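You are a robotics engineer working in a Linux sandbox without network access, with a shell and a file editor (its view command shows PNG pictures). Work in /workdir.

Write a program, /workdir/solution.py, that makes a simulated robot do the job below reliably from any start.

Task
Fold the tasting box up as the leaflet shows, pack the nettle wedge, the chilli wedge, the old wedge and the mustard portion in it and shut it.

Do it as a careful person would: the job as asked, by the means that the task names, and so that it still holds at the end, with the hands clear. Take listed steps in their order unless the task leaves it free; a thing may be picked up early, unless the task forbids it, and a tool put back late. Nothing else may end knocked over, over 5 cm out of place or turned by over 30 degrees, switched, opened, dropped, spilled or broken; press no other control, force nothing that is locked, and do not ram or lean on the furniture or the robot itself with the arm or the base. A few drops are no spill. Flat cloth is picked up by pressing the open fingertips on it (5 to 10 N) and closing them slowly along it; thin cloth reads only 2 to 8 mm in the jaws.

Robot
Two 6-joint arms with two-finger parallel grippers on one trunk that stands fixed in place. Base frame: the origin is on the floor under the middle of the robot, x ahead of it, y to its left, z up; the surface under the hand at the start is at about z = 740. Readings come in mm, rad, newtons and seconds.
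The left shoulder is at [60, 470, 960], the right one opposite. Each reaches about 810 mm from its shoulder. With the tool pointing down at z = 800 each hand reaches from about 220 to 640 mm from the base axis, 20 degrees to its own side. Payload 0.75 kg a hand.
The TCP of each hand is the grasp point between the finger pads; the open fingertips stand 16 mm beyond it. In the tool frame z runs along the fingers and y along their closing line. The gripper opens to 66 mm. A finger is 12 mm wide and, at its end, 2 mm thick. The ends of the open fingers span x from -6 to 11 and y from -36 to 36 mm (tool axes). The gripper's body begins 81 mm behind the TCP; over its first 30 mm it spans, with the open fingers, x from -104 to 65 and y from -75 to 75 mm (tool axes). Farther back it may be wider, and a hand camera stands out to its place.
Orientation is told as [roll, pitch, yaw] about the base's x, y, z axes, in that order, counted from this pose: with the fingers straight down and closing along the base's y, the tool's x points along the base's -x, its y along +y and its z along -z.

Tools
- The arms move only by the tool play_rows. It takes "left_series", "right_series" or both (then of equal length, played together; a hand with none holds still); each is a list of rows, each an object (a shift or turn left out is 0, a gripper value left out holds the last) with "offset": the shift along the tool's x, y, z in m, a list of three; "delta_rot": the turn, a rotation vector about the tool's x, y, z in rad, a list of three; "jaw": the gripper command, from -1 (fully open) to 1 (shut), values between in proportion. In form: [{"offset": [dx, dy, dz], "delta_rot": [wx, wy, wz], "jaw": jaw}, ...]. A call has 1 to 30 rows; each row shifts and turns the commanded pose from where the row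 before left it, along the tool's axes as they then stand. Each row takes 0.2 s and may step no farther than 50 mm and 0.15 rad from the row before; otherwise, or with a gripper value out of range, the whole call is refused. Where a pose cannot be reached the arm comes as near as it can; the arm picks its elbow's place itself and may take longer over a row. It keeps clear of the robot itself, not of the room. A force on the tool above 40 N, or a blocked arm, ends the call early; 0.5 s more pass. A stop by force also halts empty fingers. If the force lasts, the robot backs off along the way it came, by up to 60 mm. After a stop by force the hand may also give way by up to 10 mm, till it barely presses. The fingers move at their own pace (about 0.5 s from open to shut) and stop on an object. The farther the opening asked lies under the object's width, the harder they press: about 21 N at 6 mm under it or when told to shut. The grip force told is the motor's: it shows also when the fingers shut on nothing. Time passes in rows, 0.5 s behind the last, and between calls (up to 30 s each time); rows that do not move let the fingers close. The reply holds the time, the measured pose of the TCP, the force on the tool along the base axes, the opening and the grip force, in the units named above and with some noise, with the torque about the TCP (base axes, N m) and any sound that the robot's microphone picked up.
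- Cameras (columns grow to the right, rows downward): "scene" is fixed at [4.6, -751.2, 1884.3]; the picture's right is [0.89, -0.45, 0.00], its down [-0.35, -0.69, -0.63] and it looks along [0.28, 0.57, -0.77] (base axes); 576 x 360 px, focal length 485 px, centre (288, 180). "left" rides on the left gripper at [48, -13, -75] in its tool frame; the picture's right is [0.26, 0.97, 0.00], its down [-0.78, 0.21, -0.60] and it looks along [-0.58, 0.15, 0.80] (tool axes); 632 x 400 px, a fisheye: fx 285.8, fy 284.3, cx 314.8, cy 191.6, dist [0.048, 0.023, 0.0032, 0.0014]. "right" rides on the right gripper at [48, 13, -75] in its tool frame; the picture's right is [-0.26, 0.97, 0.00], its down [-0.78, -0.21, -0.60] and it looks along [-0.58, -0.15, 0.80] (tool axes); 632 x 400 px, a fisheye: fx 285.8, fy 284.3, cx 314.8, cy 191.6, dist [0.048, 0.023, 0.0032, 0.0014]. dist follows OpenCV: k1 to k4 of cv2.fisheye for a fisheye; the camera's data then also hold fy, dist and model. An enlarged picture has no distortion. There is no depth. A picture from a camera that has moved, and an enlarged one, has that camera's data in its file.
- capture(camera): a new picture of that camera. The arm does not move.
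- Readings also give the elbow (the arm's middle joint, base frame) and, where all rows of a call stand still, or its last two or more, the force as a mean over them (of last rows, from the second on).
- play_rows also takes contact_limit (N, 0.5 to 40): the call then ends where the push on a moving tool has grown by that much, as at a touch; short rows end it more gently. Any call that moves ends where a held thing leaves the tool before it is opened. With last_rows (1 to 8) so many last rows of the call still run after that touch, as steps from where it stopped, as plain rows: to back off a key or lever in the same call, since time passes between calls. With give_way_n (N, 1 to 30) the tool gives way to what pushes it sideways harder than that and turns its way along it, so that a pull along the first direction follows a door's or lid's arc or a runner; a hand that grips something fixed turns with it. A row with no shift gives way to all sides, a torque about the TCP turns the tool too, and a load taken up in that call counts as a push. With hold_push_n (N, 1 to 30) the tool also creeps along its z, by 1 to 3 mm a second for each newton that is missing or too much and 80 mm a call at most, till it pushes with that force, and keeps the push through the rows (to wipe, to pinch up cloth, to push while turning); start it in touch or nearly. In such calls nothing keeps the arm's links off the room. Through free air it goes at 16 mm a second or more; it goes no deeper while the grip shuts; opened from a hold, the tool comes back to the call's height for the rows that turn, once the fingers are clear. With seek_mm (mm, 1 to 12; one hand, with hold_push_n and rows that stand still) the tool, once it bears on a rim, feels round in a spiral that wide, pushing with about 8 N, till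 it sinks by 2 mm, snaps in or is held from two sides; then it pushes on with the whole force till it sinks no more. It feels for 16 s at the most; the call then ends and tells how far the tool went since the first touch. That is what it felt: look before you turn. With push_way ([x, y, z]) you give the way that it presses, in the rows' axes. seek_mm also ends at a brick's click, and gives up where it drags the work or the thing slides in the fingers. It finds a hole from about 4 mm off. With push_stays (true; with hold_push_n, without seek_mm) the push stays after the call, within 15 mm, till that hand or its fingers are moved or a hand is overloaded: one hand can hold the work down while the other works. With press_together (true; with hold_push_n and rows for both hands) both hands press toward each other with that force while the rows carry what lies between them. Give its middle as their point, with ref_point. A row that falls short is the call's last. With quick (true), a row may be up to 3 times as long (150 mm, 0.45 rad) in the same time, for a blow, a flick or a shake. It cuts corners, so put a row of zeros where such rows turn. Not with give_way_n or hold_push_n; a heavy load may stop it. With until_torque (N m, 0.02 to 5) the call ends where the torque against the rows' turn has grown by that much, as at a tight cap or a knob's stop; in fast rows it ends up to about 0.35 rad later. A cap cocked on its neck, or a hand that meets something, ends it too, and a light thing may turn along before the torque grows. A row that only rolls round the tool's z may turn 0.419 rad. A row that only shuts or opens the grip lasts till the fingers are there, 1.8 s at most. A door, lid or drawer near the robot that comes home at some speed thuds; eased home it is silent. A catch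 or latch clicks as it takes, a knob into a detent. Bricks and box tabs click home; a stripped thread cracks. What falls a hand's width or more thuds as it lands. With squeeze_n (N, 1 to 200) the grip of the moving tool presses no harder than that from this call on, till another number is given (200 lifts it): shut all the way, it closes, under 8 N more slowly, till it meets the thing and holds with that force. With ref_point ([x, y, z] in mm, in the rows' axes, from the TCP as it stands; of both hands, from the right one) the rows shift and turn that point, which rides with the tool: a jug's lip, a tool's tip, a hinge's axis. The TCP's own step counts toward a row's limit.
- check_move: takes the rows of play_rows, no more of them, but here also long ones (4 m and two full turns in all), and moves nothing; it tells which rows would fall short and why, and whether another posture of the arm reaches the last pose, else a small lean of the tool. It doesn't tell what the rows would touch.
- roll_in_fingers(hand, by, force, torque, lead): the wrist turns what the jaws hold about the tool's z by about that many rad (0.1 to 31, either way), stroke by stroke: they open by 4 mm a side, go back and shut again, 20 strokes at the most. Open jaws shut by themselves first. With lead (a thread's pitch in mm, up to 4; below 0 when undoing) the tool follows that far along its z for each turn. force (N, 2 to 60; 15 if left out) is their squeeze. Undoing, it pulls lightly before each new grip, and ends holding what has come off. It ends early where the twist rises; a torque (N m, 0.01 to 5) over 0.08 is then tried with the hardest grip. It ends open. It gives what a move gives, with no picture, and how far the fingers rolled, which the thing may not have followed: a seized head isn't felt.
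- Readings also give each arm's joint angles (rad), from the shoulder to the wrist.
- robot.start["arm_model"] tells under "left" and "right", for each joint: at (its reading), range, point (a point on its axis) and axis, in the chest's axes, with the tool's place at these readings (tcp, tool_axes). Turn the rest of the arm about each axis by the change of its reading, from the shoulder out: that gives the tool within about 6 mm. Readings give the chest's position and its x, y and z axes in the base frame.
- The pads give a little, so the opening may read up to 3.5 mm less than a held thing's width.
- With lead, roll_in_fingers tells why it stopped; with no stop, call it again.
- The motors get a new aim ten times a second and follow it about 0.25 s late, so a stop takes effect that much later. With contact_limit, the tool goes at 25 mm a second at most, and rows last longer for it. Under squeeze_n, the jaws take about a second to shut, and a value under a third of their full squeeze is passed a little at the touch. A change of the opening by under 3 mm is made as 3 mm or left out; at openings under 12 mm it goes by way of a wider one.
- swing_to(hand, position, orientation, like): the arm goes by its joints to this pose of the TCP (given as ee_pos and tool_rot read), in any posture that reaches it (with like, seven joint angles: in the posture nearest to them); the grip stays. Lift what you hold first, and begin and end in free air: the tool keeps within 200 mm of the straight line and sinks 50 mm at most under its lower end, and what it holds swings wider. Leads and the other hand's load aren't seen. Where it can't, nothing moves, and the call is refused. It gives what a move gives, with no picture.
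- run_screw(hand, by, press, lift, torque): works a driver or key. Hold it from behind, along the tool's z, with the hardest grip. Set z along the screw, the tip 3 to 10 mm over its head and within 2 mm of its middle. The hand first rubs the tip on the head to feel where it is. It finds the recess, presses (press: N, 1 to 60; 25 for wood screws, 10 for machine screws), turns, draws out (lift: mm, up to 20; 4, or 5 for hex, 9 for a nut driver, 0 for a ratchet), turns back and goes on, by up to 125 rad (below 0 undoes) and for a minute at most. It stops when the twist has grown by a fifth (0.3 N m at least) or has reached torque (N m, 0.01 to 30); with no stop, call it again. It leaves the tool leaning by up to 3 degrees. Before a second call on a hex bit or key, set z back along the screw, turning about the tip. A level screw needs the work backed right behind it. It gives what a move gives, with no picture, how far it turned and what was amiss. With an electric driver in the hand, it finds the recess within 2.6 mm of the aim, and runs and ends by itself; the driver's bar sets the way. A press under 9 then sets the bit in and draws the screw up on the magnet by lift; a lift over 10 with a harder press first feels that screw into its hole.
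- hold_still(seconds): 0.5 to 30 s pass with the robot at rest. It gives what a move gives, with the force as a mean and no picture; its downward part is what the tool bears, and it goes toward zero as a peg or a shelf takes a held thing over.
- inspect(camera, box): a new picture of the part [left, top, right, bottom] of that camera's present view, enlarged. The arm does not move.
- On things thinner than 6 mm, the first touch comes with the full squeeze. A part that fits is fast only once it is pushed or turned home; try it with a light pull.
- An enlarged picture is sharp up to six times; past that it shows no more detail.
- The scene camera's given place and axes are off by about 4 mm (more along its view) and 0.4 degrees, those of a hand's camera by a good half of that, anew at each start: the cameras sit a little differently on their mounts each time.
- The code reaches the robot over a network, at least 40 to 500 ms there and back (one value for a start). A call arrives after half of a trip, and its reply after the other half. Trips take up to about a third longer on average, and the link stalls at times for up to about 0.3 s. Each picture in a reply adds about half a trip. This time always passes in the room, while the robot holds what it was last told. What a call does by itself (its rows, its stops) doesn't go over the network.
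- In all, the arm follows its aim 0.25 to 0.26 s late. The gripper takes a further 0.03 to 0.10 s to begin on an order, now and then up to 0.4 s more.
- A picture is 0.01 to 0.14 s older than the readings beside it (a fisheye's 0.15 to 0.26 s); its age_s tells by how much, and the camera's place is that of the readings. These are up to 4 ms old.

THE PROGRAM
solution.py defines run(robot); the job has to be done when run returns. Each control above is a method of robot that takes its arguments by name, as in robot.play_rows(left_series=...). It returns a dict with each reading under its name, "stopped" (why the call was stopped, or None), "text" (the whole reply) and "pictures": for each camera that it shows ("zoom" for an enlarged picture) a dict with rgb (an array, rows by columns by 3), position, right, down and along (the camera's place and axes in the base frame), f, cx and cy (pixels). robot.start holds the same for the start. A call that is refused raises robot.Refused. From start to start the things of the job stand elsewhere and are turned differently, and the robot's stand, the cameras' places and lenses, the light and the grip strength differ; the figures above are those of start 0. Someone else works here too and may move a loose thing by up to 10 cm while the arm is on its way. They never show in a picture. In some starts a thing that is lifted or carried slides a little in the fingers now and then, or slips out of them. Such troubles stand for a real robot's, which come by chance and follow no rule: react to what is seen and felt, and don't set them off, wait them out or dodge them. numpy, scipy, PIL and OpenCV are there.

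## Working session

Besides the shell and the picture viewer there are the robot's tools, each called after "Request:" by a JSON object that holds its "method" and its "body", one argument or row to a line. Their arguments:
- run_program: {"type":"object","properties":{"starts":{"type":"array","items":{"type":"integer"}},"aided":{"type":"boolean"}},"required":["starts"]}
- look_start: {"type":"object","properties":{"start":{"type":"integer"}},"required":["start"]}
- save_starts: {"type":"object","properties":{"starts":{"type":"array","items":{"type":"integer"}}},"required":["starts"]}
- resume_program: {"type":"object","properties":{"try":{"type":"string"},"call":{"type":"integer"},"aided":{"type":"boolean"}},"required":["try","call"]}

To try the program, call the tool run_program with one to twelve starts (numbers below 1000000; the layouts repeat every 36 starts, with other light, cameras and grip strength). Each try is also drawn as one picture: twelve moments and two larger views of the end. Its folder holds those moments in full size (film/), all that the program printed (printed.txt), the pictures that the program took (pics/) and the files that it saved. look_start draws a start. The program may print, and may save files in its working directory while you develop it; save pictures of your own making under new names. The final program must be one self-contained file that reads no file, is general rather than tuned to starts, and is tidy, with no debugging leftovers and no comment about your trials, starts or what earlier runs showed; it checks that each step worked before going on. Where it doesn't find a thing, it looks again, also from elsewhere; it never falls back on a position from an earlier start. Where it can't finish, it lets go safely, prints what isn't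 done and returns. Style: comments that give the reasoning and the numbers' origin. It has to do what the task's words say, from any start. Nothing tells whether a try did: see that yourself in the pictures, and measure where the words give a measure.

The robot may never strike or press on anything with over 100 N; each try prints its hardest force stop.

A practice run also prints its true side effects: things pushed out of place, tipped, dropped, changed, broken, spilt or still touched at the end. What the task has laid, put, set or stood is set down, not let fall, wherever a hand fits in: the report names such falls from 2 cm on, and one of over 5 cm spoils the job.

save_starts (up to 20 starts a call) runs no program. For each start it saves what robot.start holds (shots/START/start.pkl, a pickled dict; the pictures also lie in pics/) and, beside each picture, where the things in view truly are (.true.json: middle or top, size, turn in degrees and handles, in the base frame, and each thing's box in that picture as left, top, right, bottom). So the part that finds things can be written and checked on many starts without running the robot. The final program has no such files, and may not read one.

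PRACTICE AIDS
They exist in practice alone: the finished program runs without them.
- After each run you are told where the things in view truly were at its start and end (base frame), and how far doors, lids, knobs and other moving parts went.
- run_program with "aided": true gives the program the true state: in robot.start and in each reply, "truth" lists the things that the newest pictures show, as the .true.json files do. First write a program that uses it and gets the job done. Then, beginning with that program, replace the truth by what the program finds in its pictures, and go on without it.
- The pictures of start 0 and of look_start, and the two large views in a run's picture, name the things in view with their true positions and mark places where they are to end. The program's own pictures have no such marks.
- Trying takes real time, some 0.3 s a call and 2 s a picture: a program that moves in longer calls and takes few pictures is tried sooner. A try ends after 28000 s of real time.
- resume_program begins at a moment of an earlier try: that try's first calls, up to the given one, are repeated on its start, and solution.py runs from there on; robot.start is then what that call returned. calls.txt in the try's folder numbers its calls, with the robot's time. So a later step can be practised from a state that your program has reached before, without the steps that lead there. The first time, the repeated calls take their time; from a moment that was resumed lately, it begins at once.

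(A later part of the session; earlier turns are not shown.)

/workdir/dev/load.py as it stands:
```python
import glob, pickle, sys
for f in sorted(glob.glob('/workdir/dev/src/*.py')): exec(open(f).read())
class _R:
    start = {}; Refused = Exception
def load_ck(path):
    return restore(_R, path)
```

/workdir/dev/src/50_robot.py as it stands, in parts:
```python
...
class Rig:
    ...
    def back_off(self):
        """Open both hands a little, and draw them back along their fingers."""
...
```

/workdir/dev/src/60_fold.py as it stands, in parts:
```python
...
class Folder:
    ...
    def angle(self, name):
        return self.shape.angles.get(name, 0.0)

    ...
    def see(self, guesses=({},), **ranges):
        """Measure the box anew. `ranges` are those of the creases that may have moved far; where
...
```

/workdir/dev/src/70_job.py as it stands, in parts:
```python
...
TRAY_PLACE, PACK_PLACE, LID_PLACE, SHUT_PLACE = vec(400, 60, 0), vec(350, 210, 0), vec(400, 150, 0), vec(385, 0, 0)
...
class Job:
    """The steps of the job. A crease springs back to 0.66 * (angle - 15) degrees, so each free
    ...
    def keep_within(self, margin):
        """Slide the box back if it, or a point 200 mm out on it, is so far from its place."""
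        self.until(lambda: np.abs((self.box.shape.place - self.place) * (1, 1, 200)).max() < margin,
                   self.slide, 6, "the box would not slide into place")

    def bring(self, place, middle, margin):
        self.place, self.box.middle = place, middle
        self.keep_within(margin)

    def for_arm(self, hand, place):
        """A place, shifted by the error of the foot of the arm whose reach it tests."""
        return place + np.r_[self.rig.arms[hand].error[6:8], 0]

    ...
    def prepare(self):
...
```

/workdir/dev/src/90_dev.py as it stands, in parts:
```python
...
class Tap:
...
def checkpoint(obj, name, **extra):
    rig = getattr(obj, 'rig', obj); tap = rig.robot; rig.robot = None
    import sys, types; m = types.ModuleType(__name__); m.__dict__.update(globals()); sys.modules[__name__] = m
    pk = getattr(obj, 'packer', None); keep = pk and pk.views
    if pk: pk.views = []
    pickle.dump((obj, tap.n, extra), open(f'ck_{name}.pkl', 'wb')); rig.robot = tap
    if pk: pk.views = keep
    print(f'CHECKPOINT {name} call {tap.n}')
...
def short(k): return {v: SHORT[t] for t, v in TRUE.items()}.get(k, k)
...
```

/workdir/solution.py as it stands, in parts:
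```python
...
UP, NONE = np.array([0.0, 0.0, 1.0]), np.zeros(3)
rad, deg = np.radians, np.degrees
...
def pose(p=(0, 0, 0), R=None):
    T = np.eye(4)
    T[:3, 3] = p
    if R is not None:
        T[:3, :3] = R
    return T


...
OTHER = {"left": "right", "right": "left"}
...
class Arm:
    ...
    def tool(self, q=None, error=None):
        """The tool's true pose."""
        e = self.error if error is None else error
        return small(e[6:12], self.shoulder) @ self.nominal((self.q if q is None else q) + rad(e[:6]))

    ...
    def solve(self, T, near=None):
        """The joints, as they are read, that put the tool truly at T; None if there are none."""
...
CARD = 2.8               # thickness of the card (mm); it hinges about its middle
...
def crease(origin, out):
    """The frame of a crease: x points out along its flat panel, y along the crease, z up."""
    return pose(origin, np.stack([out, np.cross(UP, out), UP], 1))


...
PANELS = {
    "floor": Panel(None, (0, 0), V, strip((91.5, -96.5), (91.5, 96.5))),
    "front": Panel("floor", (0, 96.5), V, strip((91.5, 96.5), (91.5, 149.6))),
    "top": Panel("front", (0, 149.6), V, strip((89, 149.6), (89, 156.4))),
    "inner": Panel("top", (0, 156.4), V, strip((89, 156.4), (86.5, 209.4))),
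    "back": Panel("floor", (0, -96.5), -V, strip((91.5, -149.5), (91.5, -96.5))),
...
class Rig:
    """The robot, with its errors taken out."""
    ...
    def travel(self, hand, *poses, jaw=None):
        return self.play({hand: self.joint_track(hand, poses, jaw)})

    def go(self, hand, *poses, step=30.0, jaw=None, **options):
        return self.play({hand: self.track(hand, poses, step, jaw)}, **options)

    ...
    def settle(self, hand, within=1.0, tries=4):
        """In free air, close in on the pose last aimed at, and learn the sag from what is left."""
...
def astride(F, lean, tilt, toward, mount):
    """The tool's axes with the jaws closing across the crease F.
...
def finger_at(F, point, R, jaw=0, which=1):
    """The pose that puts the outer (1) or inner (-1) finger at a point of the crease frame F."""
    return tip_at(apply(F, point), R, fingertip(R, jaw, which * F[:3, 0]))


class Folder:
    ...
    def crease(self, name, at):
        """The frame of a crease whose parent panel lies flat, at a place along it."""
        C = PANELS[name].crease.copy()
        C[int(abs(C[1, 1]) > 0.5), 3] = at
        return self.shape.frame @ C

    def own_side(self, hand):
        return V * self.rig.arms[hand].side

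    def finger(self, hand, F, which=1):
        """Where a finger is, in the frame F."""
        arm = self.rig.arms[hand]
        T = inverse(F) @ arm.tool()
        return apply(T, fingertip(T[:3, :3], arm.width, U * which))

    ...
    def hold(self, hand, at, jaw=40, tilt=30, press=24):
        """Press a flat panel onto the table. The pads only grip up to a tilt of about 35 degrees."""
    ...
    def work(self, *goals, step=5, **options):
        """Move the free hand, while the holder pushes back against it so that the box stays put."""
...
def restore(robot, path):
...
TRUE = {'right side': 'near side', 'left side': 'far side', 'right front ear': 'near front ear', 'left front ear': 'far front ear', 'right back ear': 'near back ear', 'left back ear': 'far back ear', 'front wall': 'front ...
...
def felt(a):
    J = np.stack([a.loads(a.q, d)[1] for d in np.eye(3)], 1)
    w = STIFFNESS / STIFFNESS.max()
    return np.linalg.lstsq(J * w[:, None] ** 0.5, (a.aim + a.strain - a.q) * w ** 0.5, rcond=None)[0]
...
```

```bash
cd /workdir; cat dev/src/20_arm.py dev/src/50_robot.py
```

```text
# ---------------------------------------------------------------------------------------------
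# The arms
# ---------------------------------------------------------------------------------------------

HANDS = ("left", "right")
OTHER = {"left": "right", "right": "left"}
TOOL_DOWN = np.diag([-1.0, 1.0, -1.0])      # the tool's axes at roll = pitch = yaw = 0
UPPER_ARM = vec(59.5, 0, 300)               # link lengths, from robot.start["arm_model"]
FOREARM, WRIST_TO_TCP = 300.0, 199.8
Q_MIN = vec(-3.054, -1.815, 0.035, -3.054, -1.833, -3.054)
Q_MAX = vec(3.054, 1.222, 3.107, 3.054, 2.199, 3.054)
TIP = vec(2.5, 0, 16)                       # middle of the shut fingertips, in the tool frame
# Each joint sags under the weight that it bears, and stops short of its command by its friction,
# which grows with that weight. The numbers are fitted to the joints' readings in free air; with
# them in the command, the tool's error falls from 8 mm to 1 mm.
WEIGHTS = vec(2.26 / 300, 4.66 / 300, 1.0)            # of elbow, wrist (per mm) and hand
SAG = rad([0, 0.13, 0.13, 0.45, 0.33, 0])             # per unit of their moment
FRICTION, FRICTION_BY_SAG = rad([0.26, 0.16, 0.17, 0.07, 0.05, 0.31]), 0.47
STIFFNESS = 1000 * vec(90, 265, 240, 55, 100, 30)     # N mm per rad, from pressing on a table


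def about_y(a):
    c, s = np.cos(a), np.sin(a)
    return np.array([[c, 0, s], [0, 1, 0], [-s, 0, c]])


def about_z(a):
    c, s = np.cos(a), np.sin(a)
    return np.array([[c, -s, 0], [s, c, 0], [0, 0, 1]])


class Arm:
    """Kinematics and state of one arm.

    `nominal` poses are those that the robot reads and is commanded in. True poses follow from
    them by `error`: six joint offsets, the pose of the arm's foot and that of its camera.
    """

    def __init__(self, name, start):
        self.name = name
        self.side = 1 if name == "left" else -1
        self.shoulder = vec(60, 470 * self.side, 960)
        self.signs = vec(-self.side, 1, 1, -self.side, 1, -self.side)
        self.error = np.zeros(18)
        self.read(start)
        self.mount = inverse(self.nominal(self.q)) @ camera_pose(start["pictures"][name])
        self.bias = np.zeros(6)             # what the command has to make up for besides sag
        self.jaw = 66.0
        self.restart(self.nominal(self.q), self.q)

    def restart(self, command, aim):
        self.command = command              # the pose that the robot adds the next row to
        self.aim = aim                      # where the joints are meant to be
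        self.push = np.zeros(3)             # the force that the fingertips are meant to push with
        self.strain = np.zeros(6)           # how far the command lies beyond the aim for that
        self.way = np.zeros(6)              # the way each joint last went, -1 to 1

    def read(self, reply):
        name = self.name
        R = Rotation.from_euler("xyz", reply[name + "_tool_rot"]).as_matrix() @ TOOL_DOWN
        joints = np.array(reply[name + "_joint angles"])[[0, 1, 3, 4, 5, 6]] * self.signs
        # The pose is read more finely than the joints, but fixes them badly near a singularity.
        q = self.joints_for(pose(reply[name + "_ee_pos"], R), joints)
        self.q = q if q is not None and np.abs(q - joints).max() < 0.005 else joints
        self.width = reply[name + "_gripper_width"]

    def links(self, q):
        """Elbow, wrist and the tool's axes."""
        A = about_z(q[0]) @ about_y(q[1])
        B = A @ about_y(q[2])
        elbow = self.shoulder + A @ UPPER_ARM
        return elbow, elbow + B[:, 2] * FOREARM, B @ about_z(q[3]) @ about_y(q[4]) @ about_z(q[5])

    def nominal(self, q):
        _, wrist, R = self.links(q)
        return pose(wrist + R[:, 2] * WRIST_TO_TCP, R)

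    def joints_for(self, T, near):
        """Elbow-up joints for a nominal pose, the wrist as near as can be to `near`."""
        w = T[:3, 3] - WRIST_TO_TCP * T[:3, 2] - self.shoulder
        upper, crook = np.linalg.norm(UPPER_ARM), np.arctan2(UPPER_ARM[0], UPPER_ARM[2])
        c = (w @ w - upper ** 2 - FOREARM ** 2) / (2 * upper * FOREARM)
        if abs(c) > 1:
            return None
        bend = np.arccos(c)
        q1 = np.arctan2(w[1], w[0])
        q2 = (np.arctan2(np.hypot(w[0], w[1]), w[2]) - crook
              - np.arctan2(FOREARM * np.sin(bend), upper + FOREARM * c))
        q3 = bend + crook
        M = (about_z(q1) @ about_y(q2 + q3)).T @ T[:3, :3]
        both = [vec(q1, q2, q3, np.arctan2(s * M[1, 2], s * M[0, 2]),
                    s * np.arccos(np.clip(M[2, 2], -1, 1)), np.arctan2(s * M[2, 1], -s * M[2, 0]))
                for s in (1, -1)]
        return both[0] if near is None else min(both, key=lambda q: np.abs(q - near).sum())

    def tool(self, q=None, error=None):
        """The tool's true pose."""
        e = self.error if error is None else error
        return small(e[6:12], self.shoulder) @ self.nominal((self.q if q is None else q) + rad(e[:6]))

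    def camera(self, q, error=None):
        e = self.error if error is None else error
        return self.tool(q, e) @ self.mount @ small(e[12:])

    def tip(self):
        return apply(self.tool(), TIP)

    def solve(self, T, near=None):
        """The joints, as they are read, that put the tool truly at T; None if there are none."""
        offsets = rad(self.error[:6])
        q = self.joints_for(inverse(small(self.error[6:12], self.shoulder)) @ T,
                            None if near is None else near + offsets)
        if q is None:
            return None
        q = q - offsets
        # With the elbow straighter than 0.2 rad, the allowance for friction would be out of reach.
        fits = (q > Q_MIN + 0.03).all() and (q < Q_MAX - 0.03).all() and q[2] > 0.4
        return q if fits else None

    def loads(self, q, push):
        """How far the joints give under the arm's weight, and under a push of the fingertips."""
        def energies(q):
            elbow, wrist, R = self.links(q)
            tip = wrist + R @ (TIP + UP * WRIST_TO_TCP)
            return vec(WEIGHTS @ (elbow[2], wrist[2], R[2, 2]), tip @ push)

        slopes = (np.array([energies(q + d) for d in np.eye(6) * 1e-4]) - energies(q)) / 1e-4
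        return slopes[:, 0] * SAG, slopes[:, 1] / STIFFNESS

    def idle(self, q):
        """The command that keeps the joints at q, with no push."""
        return self.nominal(q + self.loads(q, NONE)[0] + self.bias)

    def row(self, q, jaw=None, push=None):
        """The row that takes the joints to q, and pushes there. It moves the book-keeping on."""
        self.push = np.zeros(3) if push is None else push
        sag, strain = self.loads(q, self.push)
        self.way = np.clip(self.way + (q + strain - self.aim - self.strain) / rad(0.08), -1, 1)
        self.aim, self.strain = q, strain
        friction = FRICTION + FRICTION_BY_SAG * np.abs(sag + strain)
        command = self.nominal(q + sag + strain + friction * self.way + self.bias)
        # A row may be 50 mm and 0.15 rad long; the next one makes up for what is cut off.
        command = between(self.command, command, 1 / max(1, *np.divide(gap(self.command, command), (49, 0.147))))
        step = inverse(self.command) @ command
        self.command = command
        row = {"offset": (step[:3, 3] / 1000).tolist(), "delta_rot": turn_of(step[:3, :3]).tolist()}
        if jaw is not None and jaw != self.jaw:
            self.jaw = jaw
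            row["jaw"] = float(np.clip(1 - jaw / 33, -1, 1))
        return row


# ---------------------------------------------------------------------------------------------
# Moving and looking
# ---------------------------------------------------------------------------------------------

def hand_axes(lean=(0, 0), roll=0.0):
    """The tool's axes, with its body leaning toward x and y by so many degrees. At a roll of 0
    the jaws close along y and the bulky camera mount sticks out toward x; at 90, toward y."""
    return turn(rad([-lean[1], lean[0], 0])) @ about_z(rad(roll)) @ TOOL_DOWN


def tip_at(point, R, tip=TIP):
    """The tool's pose that puts a point of the fingers at a point."""
    return pose(np.asarray(point, float) - R @ tip, R)


def raised(T, height):
    return pose(UP * height) @ T


def backed(T, distance):
    """The pose T, drawn back along the fingers."""
    return T @ pose(-UP * distance)


class Rig:
    """The robot, with its errors taken out."""

    def __init__(self, robot):
        self.robot = robot
        self.arms = {hand: Arm(hand, robot.start) for hand in HANDS}
        self.scene_picture = robot.start["pictures"]["scene"]
        self.scene = camera_pose(self.scene_picture)
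        views = {name: View(picture, camera_pose(picture)) for name, picture in robot.start["pictures"].items()}
        self.usual = {name: (view.cast, view.table_light) for name, view in views.items()}
        self.time, self.clicks = 0.0, 0
        self.adrift = set()         # the hands whose command is only roughly known

    def note(self, reply):
        for arm in self.arms.values():
            arm.read(reply)
        self.time = reply["time_s"]
        self.clicks += sum(line.count("click") for line in reply["text"].splitlines() if line.startswith("heard"))
        return reply

    def swing(self, hand, q):
        """Go to the joints q through free air. Afterwards the robot's own command is known exactly."""
        arm = self.arms[hand]
        goal = arm.idle(q)
        angles = Rotation.from_matrix(goal[:3, :3] @ TOOL_DOWN).as_euler("xyz")
        like = np.insert(q * arm.signs, 2, 0.0)
        self.note(self.robot.swing_to(hand=hand, position=goal[:3, 3].tolist(),
                                      orientation=angles.tolist(), like=like.tolist()))
        arm.restart(goal, q)
        self.adrift.discard(hand)

    def anchor(self, hand):
        """A stop leaves a hand's command somewhere near its measured pose, so it is set anew.
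        The robot refuses that while the hands are close together."""
        arm = self.arms[hand]
        try:
            self.swing(hand, arm.q)
        except self.robot.Refused:
            arm.restart(arm.idle(arm.q), arm.q)
            self.adrift.add(hand)

    def play(self, tracks, carrying=False, **options):
        """Play one track of (joints, jaw, push) for each hand named; a shorter one waits at its end."""
        stops = 0
        while True:
            count = max(len(track) for track in tracks.values())
            tracks = {hand: track + track[-1:] * (count - len(track)) for hand, track in tracks.items()}
            series = {hand + "_series": [self.arms[hand].row(*step) for step in track[:30]]
                      for hand, track in tracks.items()}
            reply = self.note(self.robot.play_rows(**series, **options))
            why = reply["stopped"] or "".join(str(reply[key]) for key in reply if "out of reach" in key)
            if not why and count <= 30:
                return reply
            if not why:
                tracks = {hand: track[30:] for hand, track in tracks.items()}
                continue
            held = {hand: [(arm.aim, None, arm.push)] for hand, arm in self.arms.items()}
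            for hand, arm in self.arms.items():
                arm.jaw = None
                self.anchor(hand)
            # Card that gives way between the jaws is taken for a thing that has dropped out.
            stops += 1
            if carrying or "left the tool" not in why or stops > 8:
                raise Stopped(why)
            row = int(re.search(r"row (\d+)", why).group(1)) - 1
            rest = {**held, **{hand: track[row:] for hand, track in tracks.items()}}
            tracks = {hand: [(self.arms[hand].q, None, track[0][2] * share) for share in (0.35, 0.7)] + track
                      for hand, track in rest.items()}

    def track(self, hand, goals, step=30.0, jaw=None):
        """Joints along straight lines through the goals, `step` mm of the fingertips to a row.

        A goal is a pose, or a pose with the jaws' opening and the force to push with there.
        """
        arm = self.arms[hand]
        q, shift = arm.aim, pose(TIP)
        last, pushed, track = arm.tool(q) @ shift, arm.push, []
        for goal in goals:
            goal, opening, push = goal if isinstance(goal, tuple) else (goal, jaw, np.zeros(3))
            goal = goal @ shift
            distance, angle = gap(last, goal)
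            count = int(np.ceil(max(distance / step, angle / 0.11, np.linalg.norm(push - pushed) / 4, 1)))
            for s in np.arange(1, count + 1) / count:
                before, q = q, arm.solve(between(last, goal, s) @ inverse(shift), q)
                if q is None:
                    raise Trouble(f"the {hand} hand cannot reach {np.round(goal[:3, 3])}")
                # With the wrist nearly straight, a short step can be a long way for its joints.
                parts = int(np.abs(q - before).max() / 0.2) + 1
                track += [(before + (q - before) * (i + 1) / parts, opening, pushed + s * (push - pushed))
                          for i in range(parts)]
            last, pushed = goal, push
        return track

    def joint_track(self, hand, poses, jaw=None):
        """Joints moving evenly through the poses: for free air, where it never meets a limit."""
        arm = self.arms[hand]
        last, track = arm.aim, []
        for goal in poses:
            q = arm.solve(goal)
            if q is None:
                raise Trouble(f"the {hand} hand cannot reach {np.round(goal[:3, 3])}")
            way = [arm.nominal(last + (q - last) * s) for s in np.linspace(0, 1, 13)]
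            distance, angle = 12 * np.max([gap(a, b) for a, b in zip(way, way[1:])], 0)
            count = max(1, int(np.ceil(max(distance / 35, angle / 0.11, np.abs(q - last).max() / 0.15))))
            track += [(last + (q - last) * (i + 1) / count, jaw, NONE) for i in range(count)]
            last = q
        return track

    def travel(self, hand, *poses, jaw=None):
        return self.play({hand: self.joint_track(hand, poses, jaw)})

    def go(self, hand, *poses, step=30.0, jaw=None, **options):
        return self.play({hand: self.track(hand, poses, step, jaw)}, **options)

    def go_both(self, left, right, step=30.0):
        return self.play({"left": self.track("left", left, step), "right": self.track("right", right, step)})

    def settle(self, hand, within=1.0, tries=4):
        """In free air, close in on the pose last aimed at, and learn the sag from what is left."""
        arm = self.arms[hand]
        for _ in range(tries):
            if np.linalg.norm(arm.tip() - apply(arm.tool(arm.aim), TIP)) < within:
                break
            miss = arm.aim - arm.q
            # A joint that has to go on the way it came only needs a little more command; one that
            # has to go back has to cross its whole band of friction.
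            arm.way = np.where(np.abs(miss) > rad(0.1), np.sign(miss), arm.way)
            arm.bias = np.clip(arm.bias + 0.5 * miss, -rad(1), rad(1))
            self.play({hand: [(arm.aim, None, NONE)] * 2})

    def back_off(self):
        """Open both hands a little, and draw them back along their fingers."""
        for hand, arm in self.arms.items():
            T, wide = arm.tool(), min(arm.width + 20, 66)
            self.play({hand: [(arm.q, wide, NONE)] * 4}, squeeze_n=200)
            for way_out in (backed(T, 70), backed(T, 35), raised(T, 50)):
                if arm.solve(way_out) is not None:
                    self.travel(hand, way_out)
                    break

    def look(self, *hands):
        """Views from the hands' cameras, once the arms are at rest."""
        for hand in sorted(self.adrift):
            self.anchor(hand)
        self.note(self.robot.hold_still(seconds=0.5))
        return [View(self.robot.capture(camera=arm.name)["pictures"][arm.name], arm.camera(arm.q),
                     arm.mount, self.usual[arm.name]) for arm in map(self.arms.get, hands)]

    def overview(self, points=None):
        """A view from the scene camera, enlarged to the points if there are any."""
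        if points is None:
            return View(self.robot.capture(camera="scene")["pictures"]["scene"], self.scene, usual=self.usual["scene"])
        px = View(self.scene_picture, self.scene).project(np.asarray(points))
        size = self.scene_picture["rgb"].shape[1::-1]
        low = np.clip(px.min(0) - 9, 0, np.subtract(size, 40))
        high = np.clip(px.max(0) + 9, low + 40, size)
        reply = self.robot.inspect(camera="scene", box=[int(v) for v in (*low, *high)])
        return View(reply["pictures"]["zoom"], self.scene, usual=self.usual["scene"])

    def rest_pose(self, hand):
        """High up on the hand's own side, out of the scene camera's way."""
        return tip_at((330, 400 * self.arms[hand].side, 960), TOOL_DOWN)

    def rest(self):
        self.play({hand: self.joint_track(hand, [self.rest_pose(hand)]) for hand in HANDS})

    def make_way(self, hand):
        """Take the other hand out of the middle."""
        other = OTHER[hand]
        if abs(self.arms[other].tip()[1]) < 300:
            self.travel(other, self.rest_pose(other))

    def calibration_poses(self, hand, blank):
        """Poses over the blank that move every joint and keep much of the outline in view."""
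        arm = self.arms[hand]
        middle = apply(blank, (0, 40 if hand == "left" else -190, 0))
        poses = []
        # Tips' shift out from the robot and toward the hand's side, height, tilt toward the
        # other side, tilt away from the robot, and roll of the hand (degrees).
        for out, aside, height, across, away, roll in (
                (-70, 30, 190, 0, -15, 0), (-20, 60, 150, 35, -15, 30), (-60, 40, 110, 45, 0, 80),
                (10, 20, 130, 35, 10, 110), (-30, 20, 170, 10, 10, 60), (-90, -60, 120, 20, -20, 20),
                (-60, -40, 90, 35, -10, -35), (-20, -20, 140, 30, 10, -90), (-90, 50, 100, 5, -25, -30)):
            point = middle + (out, aside * arm.side, height)
            point[0] = np.clip(point[0], 310, 470)
            R = turn(rad([-across * arm.side, -away, 0])) @ about_z(rad(roll) * arm.side) @ TOOL_DOWN
            for _ in range(12):
                q = arm.solve(tip_at(point, R))
                if q is not None and q[2] > 0.6:
                    poses.append(tip_at(point, R))
                    break
                point += 15 * unit((arm.shoulder - point) * (1, 1, 0))
        return poses

    def close_ups(self, shape):
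        """Two enlarged scene views, one of each half of the box."""
        corners = shape.corners()
        v = apply(inverse(shape.frame), corners)[:, 1]
        return [self.overview(part) for part in (corners[v > -160], corners[v < -90])]

    def find(self, shape, turns=60):
        """The box, wherever it may be, from the scene camera."""
        score, shape = search(self.overview(), shape, turns)
        if score < 0.35:
            raise Trouble("the box is not to be seen")
        return refine(self.close_ups(shape), shape, {}, (24, 12, 6, 3, 3))

    def learn_errors(self, views, blank):
        """Fit the errors to (hand, joints, view) of the blank; gives the blank, or None if too few
        views fit. Those that were too far off to be matched get their chance in a second round."""
        given = camera_pose(self.scene_picture)
        for _ in range(2):
            shots = [(hand, q, lock_on(view, blank)) for hand, q, view in views]
            shots = [shot for shot in shots if shot[2] is not None]
            if shots:
                misfit, _, place = adjust(self.arms, shots, given, blank.place)
                shots = [shot for shot, pixels in zip(shots, misfit) if pixels < 0.8]
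            if not shots:
                return None
            _, self.scene, place = adjust(self.arms, shots, given, place)
            log('cal', len(shots), np.round(np.array(misfit) * 100), [np.round(a.error, 1) for a in self.arms.values()])
            blank = Shape(place)
            for hand, q, view in views:
                view.T = self.arms[hand].camera(q) if hand else self.scene
        return blank if all(sum(shot[0] == hand for shot in shots) >= 5 for hand in HANDS) else None

    def calibrate(self):
        """Learn the arms' and cameras' errors from views of the flat blank; gives its place."""
        for hand in HANDS:
            self.swing(hand, self.arms[hand].solve(self.rest_pose(hand)))
        for _ in range(3):
            self.scene = camera_pose(self.scene_picture)
            for arm in self.arms.values():
                arm.error = np.zeros(18)
            blank = self.find(Shape((400, 0, 0)))
            views = [(None, None, view) for view in self.close_ups(blank)]
            for hand, arm in self.arms.items():
                for T in self.calibration_poses(hand, blank.frame):
                    self.travel(hand, T)
                    view, = self.look(hand)
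                    views.append((hand, arm.q, view))
                self.travel(hand, self.rest_pose(hand))
            blank = self.learn_errors(views, blank)
            # The views only belong together if nobody has moved the blank meanwhile.
            if blank and np.abs((self.find(blank).place - blank.place) * (1, 1, 300)).max() < 2:
                return blank
        raise Trouble("the arms could not be calibrated on the blank")
```

```bash
cd /workdir; grep -H CHECKPOINT runs/109_start*/log.txt; cat dev/build.sh; cat > dev/exp/e56h.py <<'EOF'
Rig.watch = False
def staged(self, name, at, stages, slow=False):
    hand = OTHER[self.holder[0]]
    rig, arm, F, length = self.rig, self.rig.arms[hand], self.crease(name, at), PANELS[name].length
    out, wide = F[:3, 0], length + 10.5
    tight = length - 12
    toward = self.own_side(hand) if abs(out[0]) > 0.5 else U
    key = {v: k for k, v in TRUE.items()}[name]
    def outer(x, z, lean=-4):
        return finger_at(F, (x, 0, z), astride(F, lean, 0, toward, 1), wide, 1)
    def note(tag):
        a, b = self.finger(hand, F, -1), self.finger(hand, F, 1); t = rig.robot.truth[key]
        print(f"  {tag} t{rig.time:.1f} w{arm.width} in({a[0]:.1f},{a[2]:.1f}) out({b[0]:.1f},{b[2]:.1f}) g{rig.robot.last[hand + '_grasp_force']:.0f} F{F[:3, :3].T @ felt(arm)} ang {t['now']}{'' if t['n'] == rig.robot.n else '?'} lost {b[2] - length * np.sin(rad(t['now'])):.2f}")
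    above = outer(length - 15, 80, 0)
    rig.travel(hand, above, jaw=wide)
    rig.go(hand, outer(length + 5, 25), outer(length + 5, 6), step=20)
    rig.settle(hand, 0.8)
    feel = -4 * UP - 5 * out
    for top, sq, P, dwell, press, release in stages:
        print(' stage', top, sq, P, dwell, press, release)
        self.work((outer(length + 5, 1), wide, NONE), (outer(length + 4, 0), wide, -4 * UP), *[(outer(length, 0), wide, feel)] * 3)
        edge, _, z0 = self.finger(hand, F)
        note('edge')
        def inner(lean):
            return finger_at(F, (edge - wide, 0, CARD), astride(F, lean, 0, toward, 1), wide, -1)
        self.work((outer(edge, 0, -3), wide, feel), *[(inner(-2), wide, feel - 4 * UP)] * 2)
        self.work(*[(inner(-2), tight, feel - 4 * UP)] * 6, squeeze_n=5); note('sq5')
        push = -press * UP - P * out
        self.work((inner(-0.5), tight, -12 * UP - 4 * out), (inner(0), tight, push))
        leans = [lean for lean in np.linspace(0, top, int(np.ceil(top / 3)) + 1)[1:] if arm.solve(inner(lean + 1), arm.aim) is not None]
        if slow:
            for lean in [0] + leans:
                self.work((inner(lean), tight, push), step=8, squeeze_n=sq); note(f'lean{lean:.0f}')
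                if arm.width < tight + 3: break
        else:
            self.work(*[(inner(lean), tight, push) for lean in [0, 0] + leans], step=8, squeeze_n=sq); note(f'top{leans[-1]:.0f}')
        if dwell: rig.note(rig.robot.hold_still(seconds=dwell)); note('dwelt')
        self.work((inner((top + release) / 2), tight, push), (inner(release), tight, -12 * UP), step=8); note('back')
        T, w = arm.tool(), min(arm.width + 8, 66)
        self.work(*[(T, w, -12 * UP)] * 3, (T, w, NONE), step=15, squeeze_n=200); note('open')
        self.work((pose(UP * 8 + 3 * out) @ T, w, NONE), (outer(length + 6, 10), wide, NONE), step=8); note('clear')
    rig.go(hand, above)
    t = rig.robot.truth[key]; print('  rest', t['now'])
    return t['now']
EOF
cat dev/exp/e56h.py > dev/exp/e56.py; cat >> dev/exp/e56.py <<'EOF'
def run(robot):
    job, _ = restore(robot, '/workdir/runs/109_start64/ck_prep.pkl'); box = job.box
    box.hold("right", (0, -15), jaw=56, press=26)
    staged(box, "far side", 70, [(3, 8, 5, 0, 18, 1.5), (5, 9, 5, 0, 20, 2), (7, 10, 5, 0, 22, 2.5), (30, 13, 5, 0, 24, 12)], slow=True)
    box.release()
    print(' ' * 200)
EOF
dev/build.sh dev/exp/e56.py; tail -5 solution.py
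```

```text
runs/109_start20/log.txt:CHECKPOINT prep call 138
runs/109_start64/log.txt:CHECKPOINT prep call 147
runs/109_start72/log.txt:CHECKPOINT prep call 149
runs/109_start73/log.txt:CHECKPOINT prep call 163
runs/109_start78/log.txt:CHECKPOINT prep call 142
runs/109_start91/log.txt:CHECKPOINT prep call 142
#!/bin/bash
cd /workdir; cat dev/src/*.py $1 > solution.py; echo 'run = quiet(run)' >> solution.py; python3 -m py_compile solution.py
    box.hold("right", (0, -15), jaw=56, press=26)
    staged(box, "far side", 70, [(3, 8, 5, 0, 18, 1.5), (5, 9, 5, 0, 20, 2), (7, 10, 5, 0, 22, 2.5), (30, 13, 5, 0, 24, 12)], slow=True)
    box.release()
    print(' ' * 200)
run = quiet(run)
```

Request:
{"method": "resume_program", "body": {
  "try": "109_start64",
  "call": 147,
  "aided": true
}}

```text
start 64: the program ran to its end; ended at 357 s after 59 calls; force stops 0; side effects: none; picture: runs/110_start64/film.png
truly, at the start (base frame, mm): tasting box middle [442.0, 73.0, 741.0], turned 165.0 degrees; nettle wedge middle [547.0, 342.0, 752.0], turned -67.0 degrees; tasting box inside top [442.0, 71.0, 743.0], turned 165.0 degrees; chilli wedge middle [399.0, 474.0, 752.0], turned -75.0 degrees; old wedge middle [570.0, -259.0, 752.0], turned 139.0 degrees; mustard portion middle [597.0, -463.0, 752.0], turned 82.0 degrees; tasting box lid middle [378.0, -160.0, 741.0], turned to 0.0 degrees (shut 90.0, open 0.0); tasting box left lid wing middle [481.0, -192.0, 741.0], turned to 0.0 degrees (shut 90.0, open 0.0); tasting box back wall middle [409.0, -46.0, 741.0], turned to -0.0 degrees (shut 90.0, open 0.0); tasting box right lid wing middle [273.0, -134.0, 741.0], turned to 0.0 degrees (shut 90.0, open 0.0); tasting box lid flap middle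 [347.0, -269.0, 741.0], turned to 0.0 degrees (shut 90.0, open 0.0); tasting box left back ear middle [523.0, -77.0, 741.0], turned to 0.0 degrees (shut 90.0, open 0.0); tasting box right back ear middle [296.0, -14.0, 741.0], turned to 0.0 degrees (shut 90.0, open 0.0); tasting box right side middle [328.0, 104.0, 741.0], turned to 0.0 degrees (shut 90.0, open 0.0); tasting box right front ear middle [361.0, 223.0, 741.0], turned to -0.0 degrees (shut 90.0, open 0.0); tasting box front wall middle [475.0, 192.0, 741.0], turned to -0.0 degrees (shut 90.0, open 0.0)
truly, at the end (base frame, mm): tasting box middle [400.0, 59.0, 742.0], turned -179.0 degrees; nettle wedge middle [547.0, 342.0, 752.0], turned -67.0 degrees; tasting box inside top [400.0, 57.0, 743.0], turned -179.0 degrees; chilli wedge middle [399.0, 474.0, 752.0], turned -75.0 degrees; old wedge middle [499.0, -393.0, 752.0], turned -180.0 degrees; mustard portion middle [597.0, -463.0, 752.0], turned 82.0 degrees; tasting box left front ear middle [515.0, 184.0, 744.0], turned to 0.0 degrees (shut 90.0, open 0.0); tasting box left side middle [518.0, 61.0, 744.0], turned to 5.8 degrees (shut 90.0, open 0.0); tasting box front wall middle [398.0, 182.0, 742.0], turned to 0.1 degrees (shut 90.0, open 0.0); tasting box back wall middle [402.0, -64.0, 741.0], turned to -0.0 degrees (shut 90.0, open 0.0); tasting box wall top middle [397.0, 212.0, 742.0], turned to 0.1 degrees (shut 90.0, open 0.0); tasting box right side middle [282.0, 57.0, 742.0], turned to 0.0 degrees (shut 90.0, open 0.0); tasting box inner wall middle [396.0, 242.0, 742.0], turned to -0.0 degrees (shut 90.0, open 0.0); tasting box left back ear middle [520.0, -61.0, 744.0], turned to 0.0 degrees (shut 90.0, open 0.0); tasting box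 right back ear middle [284.0, -66.0, 742.0], turned to 0.0 degrees (shut 90.0, open 0.0); tasting box right front ear middle [280.0, 179.0, 742.0], turned to 0.0 degrees (shut 90.0, open 0.0)
truly, parts that move: tasting box lid turns from 90 (shut) to 0 (open) degrees: 0 at the start, 0 to 0 on the way, 0 at the end; tasting box left lid wing turns from 90 (shut) to 0 (open) degrees: 0 at the start, 0 to 0 on the way, 0 at the end; tasting box back wall turns from 90 (shut) to 0 (open) degrees: -0 at the start, -0 to -0 on the way, -0 at the end; tasting box right lid wing turns from 90 (shut) to 0 (open) degrees: 0 at the start, 0 to 0 on the way, 0 at the end; tasting box lid flap turns from 90 (shut) to 0 (open) degrees: 0 at the start, 0 to 0 on the way, 0 at the end; tasting box left back ear turns from 90 (shut) to 0 (open) degrees: 0 at the start, 0 to 0 on the way, 0 at the end; tasting box right back ear turns from 90 (shut) to 0 (open) degrees: 0 at the start, 0 to 0 on the way, 0 at the end; tasting box right side turns from 90 (shut) to 0 (open) degrees: 0 at the start, 0 to 0 on the way, 0 at the end
```

```bash
cd /workdir; cut -c1-150 runs/110_start64/log.txt
```

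```text
 stage 3 8 5 0 18 1.5
  edge t268.9 w65.9 in(-12.8,4.0) out(52.9,-0.5) g0 F[-4.3 -0.  -4. ] ang 0.0 lost -0.53
  sq5 t276.8 w64.8 in(-12.2,2.1) out(52.6,0.3) g5 F[-4.8  0.1 -7.7] ang 1.1 lost -0.68
  lean0 t279.3 w64.4 in(-12.2,2.0) out(52.2,2.1) g5 F[ -5.1   0.4 -17.4] ang 3.2 lost -0.87
  lean3 t280.2 w64.4 in(-12.4,2.3) out(51.9,5.9) g5 F[ -4.3  -0.2 -18.2] ang 7.1 lost -0.69
  back t282.8 w42.2 in(-3.4,1.9) out(38.8,2.6) g2 F[  3.9  -2.8 -13.8] ang 0.9 lost 1.72
  open t284.8 w50.3 in(-4.2,4.7) out(46.1,6.1) g0 F[-1.4  0.5 -1.2] ang 0.9 lost 5.22
  clear t286.3 w64.4 in(-4.7,15.8) out(59.6,11.7) g0 F[ 1.7 -1.4 -2. ] ang 0.9 lost 10.83
 stage 5 9 5 0 20 2
  edge t288.4 w64.4 in(-12.5,3.7) out(51.8,-0.9) g1 F[-4.5  0.3 -3.6] ang 0.9 lost -1.73
  sq5 t296.4 w62.5 in(-12.1,2.1) out(50.4,0.5) g6 F[-5.4  0.7 -7.3] ang 2.3 lost -1.62
  lean0 t298.9 w62.5 in(-12.1,1.9) out(50.4,2.2) g6 F[ -5.8   1.  -18.8] ang 4.4 lost -1.91
  lean2 t299.9 w62.5 in(-12.2,2.1) out(50.2,5.2) g6 F[ -5.3   0.7 -19.3] ang 7.3 lost -1.59
  lean5 t301.3 w62.2 in(-12.4,2.3) out(49.5,8.4) g10 F[ -4.6   0.2 -20. ] ang 10.5 lost -1.36
  back t303.4 w55.9 in(-6.5,2.2) out(49.4,4.5) g4 F[ -2.4   1.5 -10. ] ang 5.8 lost -0.87
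  open t305.2 w64.4 in(-9.2,3.7) out(55.2,6.7) g0 F[ 0.1 -0.5 -1.4] ang 0.4 lost 6.28
  clear t306.7 w64.4 in(-3.6,15.8) out(60.7,11.9) g0 F[ 0.7 -0.9 -1.5] ang 0.4 lost 11.50
 stage 7 10 5 0 22 2.5
  edge t308.7 w64.8 in(-13.6,3.8) out(51.1,-0.8) g1 F[-3.7  0.  -4. ] ang 0.4 lost -1.18
  sq5 t316.7 w62.5 in(-13.7,2.2) out(48.8,0.6) g6 F[-4.7  0.4 -7.8] ang 1.8 lost -1.13
  lean0 t319.7 w62.5 in(-13.4,1.9) out(49.1,2.4) g9 F[ -5.4   1.1 -21.1] ang 4.1 lost -1.46
  lean2 t320.6 w62.5 in(-13.7,2.0) out(48.7,4.9) g9 F[ -5.1   0.9 -21.3] ang 6.9 lost -1.49
  lean5 t321.4 w62.2 in(-13.7,2.3) out(48.3,7.8) g9 F[ -4.5   0.4 -21.8] ang 9.8 lost -1.31
  lean7 t322.3 w62.2 in(-13.9,2.3) out(47.9,10.0) g8 F[ -4.2   0.1 -22.1] ang 12.1 lost -1.17
  back t324.3 w57.0 in(-8.7,2.3) out(48.2,5.3) g6 F[ -1.5   1.1 -10.7] ang 6.4 lost -0.67
  open t326.1 w65.5 in(-10.8,3.6) out(54.5,7.6) g0 F[-0.4 -0.3 -1.1] ang 0.4 lost 7.24
  clear t327.6 w65.5 in(-5.0,16.2) out(60.4,12.1) g0 F[ 1.1 -0.8 -1.8] ang 0.4 lost 11.73
 stage 30 13 5 0 24 12
  edge t329.7 w65.5 in(-13.8,3.9) out(51.5,-0.7) g0 F[-3.8  0.  -4.1] ang 0.4 lost -1.11
  sq5 t337.6 w64.4 in(-16.2,2.2) out(48.2,0.5) g7 F[-2.9 -0.4 -8.8] ang 1.5 lost -0.88
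  lean0 t340.8 w64.4 in(-16.1,1.7) out(48.3,1.7) g13 F[ -3.8   0.4 -23.8] ang 3.4 lost -1.45
  lean3 t341.6 w64.0 in(-16.1,2.0) out(47.8,5.4) g12 F[ -3.1  -0.1 -24.5] ang 7.2 lost -1.32
  lean6 t342.5 w63.6 in(-16.0,2.1) out(47.2,8.9) g12 F[ -2.7  -0.5 -24.9] ang 11.1 lost -1.41
  lean9 t343.4 w63.6 in(-16.0,2.1) out(46.8,11.9) g11 F[ -2.9  -0.3 -24.7] ang 14.3 lost -1.30
  lean12 t344.7 w63.3 in(-16.4,2.1) out(45.5,15.4) g13 F[ -1.9  -0.9 -25.5] ang 18.1 lost -1.24
  lean15 t345.6 w62.9 in(-16.3,2.3) out(44.5,18.5) g12 F[ -1.7  -1.1 -25.7] ang 21.7 lost -1.25
  lean18 t347.1 w40.7 in(-14.6,2.3) out(24.3,14.3) g0 F[  6.7  -5.6 -29.9] ang 5.8 lost 8.89
  back t348.8 w42.5 in(-14.5,2.0) out(27.2,9.8) g2 F[ 10.9  -5.5 -17.5] ang 5.8 lost 4.43
  open t350.7 w50.3 in(-17.7,3.5) out(31.6,13.3) g0 F[ 0.3  0.  -1.7] ang 5.8 lost 7.86
  clear t352.5 w64.4 in(-4.6,15.8) out(59.6,11.9) g0 F[ 1.1 -0.8 -1.6] ang 5.8 lost 6.48
  rest 5.8
                                                                                                                                                      
```

```bash
cd /workdir; cat > dev/exp/e57.py <<'EOF'
Rig.watch = False
def flipped(self, name, at, mount=-1, P=9, sq=12):
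    hand = OTHER[self.holder[0]]
    rig, arm, F, length = self.rig, self.rig.arms[hand], self.crease(name, at), PANELS[name].length
    out, wide = F[:3, 0], length + 10.5
    tight = length - 12
    toward = self.own_side(hand) if abs(out[0]) > 0.5 else U
    key = {v: k for k, v in TRUE.items()}[name]
    def outer(x, z, lean=-4):
        return finger_at(F, (x, 0, z), astride(F, lean, 0, toward, mount), wide, 1)
    def note(tag):
        a, b = self.finger(hand, F, -1), self.finger(hand, F, 1); t = rig.robot.truth.get(key, {'now': -9, 'n': 0})
        print(f"  {short(name)} {tag} w{arm.width} in({a[0]:.1f},{a[2]:.1f}) out({b[0]:.1f},{b[2]:.1f}) g{rig.robot.last[hand + '_grasp_force']:.0f} F{F[:3, :3].T @ felt(arm)} ang {t['now']}{'' if t['n'] == rig.robot.n else '?'} lost {b[2] - length * np.sin(rad(t['now'])):.2f}")
    above = outer(length - 15, 80, 0)
    rig.travel(hand, above, jaw=wide)
    rig.go(hand, outer(length + 5, 25), outer(length + 5, 6), step=20)
    rig.settle(hand, 0.8)
    feel = -4 * UP - 5 * out
    self.work((outer(length + 5, 1), wide, NONE), (outer(length + 4, 0), wide, -4 * UP), *[(outer(length, 0), wide, feel)] * 3)
    edge = self.finger(hand, F)[0]; note('edge')
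    def inner(lean):
        return finger_at(F, (edge - wide, 0, CARD), astride(F, lean, 0, toward, mount), wide, -1)
    self.work((outer(edge, 0, -3), wide, feel), *[(inner(-2), wide, feel - 4 * UP)] * 2); note('both')
    self.work(*[(inner(-2), tight, feel - 4 * UP)] * 6, squeeze_n=5); note('sq5')
    push = -24 * UP - P * out
    self.work((inner(-0.5), tight, -12 * UP - 4 * out), (inner(0), tight, push)); note('press')
    self.work(*[(inner(lean), tight, push) for lean in (0, 0, 3, 6, 9)], step=8, squeeze_n=sq); note('nine')
    rig.note(rig.robot.hold_still(seconds=4)); note('held')
    leans = [lean for lean in range(9, 31, 3) if arm.solve(inner(lean + 1), arm.aim) is not None]
    self.work(*[(inner(lean), tight, push) for lean in leans], step=8); note(f'top{leans[-1]}')
    self.work((inner(leans[-1] * 0.7), tight, push), (inner(leans[-1] * 0.4), tight, -12 * UP), step=8)
    T, wide = arm.tool(), min(arm.width + 8, 66)
    self.work(*[(T, wide, -12 * UP)] * 3, (T, wide, NONE), (pose(UP * 30) @ T, wide, NONE), step=15, squeeze_n=200)
    rig.go(hand, above)
def run(robot):
    tap = Tap(robot); rig = Rig(tap); job = Job(rig)
    job.prepare(); box, pk = job.box, job.packer; res = []
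    checkpoint(job, 'prep')
    def one(name, hand, spot, at):
        job.keep_within(16)
        try:
            box.hold(hand, spot, jaw=56, press=26); flipped(box, name, at); box.release()
        except Trouble as e:
            print('TROUBLE', e); box.holder = None; rig.back_off()
        box.see(**{name: (-3, 110)})
        res.append(round(box.angle(name)))
    for w in ("far", "near"): one(w + " side", "right", (0, -85), 70)
    job.bring(job.for_arm("right", LID_PLACE), -225, 8)
    for w in ("far", "near"): one(w + " wing", "left", (0, -125), -280)
    print(' ' * 200); print('RES', res)
EOF
dev/build.sh dev/exp/e57.py; cat dev/dry.py | head -60; rm -rf runs/109_*/pics runs/110_*/pics; df -h /workdir | tail -1
```

```text
"""python3 dev/dry.py dev/exp/eN.py : runs the experiment's motions without the robot"""
import sys
exec(open('/workdir/dev/load.py').read())
LIM = {}
def _dry(self, tracks, **o):
    for h, t in tracks.items():
        a = self.arms[h]
        for s in t:
            r = a.row(*s)
            if np.linalg.norm(r['offset']) > 0.05 or np.linalg.norm(r['delta_rot']) > 0.15: print('ROW TOO LONG call', self.robot.n + 1, h, (np.array(r['offset']) * 1000).round(), (np.array(r['delta_rot']) * 1000).round())
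            lo, hi = LIM.get(h, (s[0], s[0])); LIM[h] = (np.minimum(lo, s[0]), np.maximum(hi, s[0]))
        a.q = a.aim; a.width = a.width if a.jaw is None else max(a.jaw, 50 if a.jaw == 0 and getattr(self, 'wide0', 1) else 0)
    self.robot.n += 1; self.time = getattr(self, 'time', 0) + 0.7 + 0.2 * max(map(len, tracks.values()))
    return {'text': '', 'stopped': None}
_play = _dry
Rig.note = lambda s, r: r
Tap.hold_still = lambda s, **k: {}
dev_note = snap = shot = checkpoint = lambda *a, **k: None
AFTER = []
def _see(self, **ranges):
    self.withdraw()
    for k, (lo, hi) in ranges.items():
        k = k.replace('_', ' '); self.shape.angles[k] = -20 if 'ear' in k and lo < -30 and hi < 50 else 18 if hi < 60 else 88
    self.rig.devB, self.rig.devang = self.shape.frame, self.shape.angles
Folder.see = _see
def fresh(place=(400, 60, 0), angles={}):
    rig = Rig.__new__(Rig); st_ = pickle.load(open('/workdir/shots/33/start.pkl', 'rb')); _R.start = st_; Rig.__init__(rig, Tap(_R))
    for h in HANDS: a = rig.arms[h]; a.q = a.solve(rig.rest_pose(h)); a.restart(a.nominal(a.q), a.q)
    f = Folder(rig, Shape(place, angles)); rig.devB, rig.devang = f.shape.frame, f.shape.angles; return f
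_solve = Arm.solve
def solve(self, T, near=None):
    q = _solve(self, T, near)
    if q is None:
        q2 = self.joints_for(T, near); print('   no solution', self.name, np.round(T[:3, 3]), None if q2 is None else np.round(deg(q2)))
    return q
Arm.solve = solve
exec(open(sys.argv[1]).read())
try:
    if len(sys.argv) > 2: exec(sys.argv[2])
    else: run(_R)
finally:
    for h, (lo, hi) in LIM.items(): print(h, np.round(deg(lo)), np.round(deg(hi)))
/dev/vda        252G  8.5G   73G  11% /
```

```bash
cd /workdir; python3 dev/dry.py dev/exp/e57.py "
Tap.last={'left_grasp_force':0,'right_grasp_force':0}
for pl,items in (((400,60,0),[('far side','right',(0,-85),70),('near side','right',(0,-85),70)]),((400,150,0),[('far wing','left',(0,-125),-280),('near wing','left',(0,-125),-280)])):
    f=fresh(pl); f.rig.watch=True; f.rig.robot.last=Tap.last; f.middle=0 if pl[1]==60 else -225
    import builtins
    for name,hand,spot,at in items:
        f.withdraw(); f.hold(hand,spot,jaw=56,press=26); flipped(f,name,at); f.release()
" 2>&1 | grep -v " ang " | cut -c1-200 | head -40
```

```text
left [ -59.  -11.   41.  -40.   33. -116.] [-16.  64. 118.  38.  80.  59.]
right [ 16. -11.  46. -39.  33. -61.] [ 58.  62. 118.  40.  78. 116.]
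```

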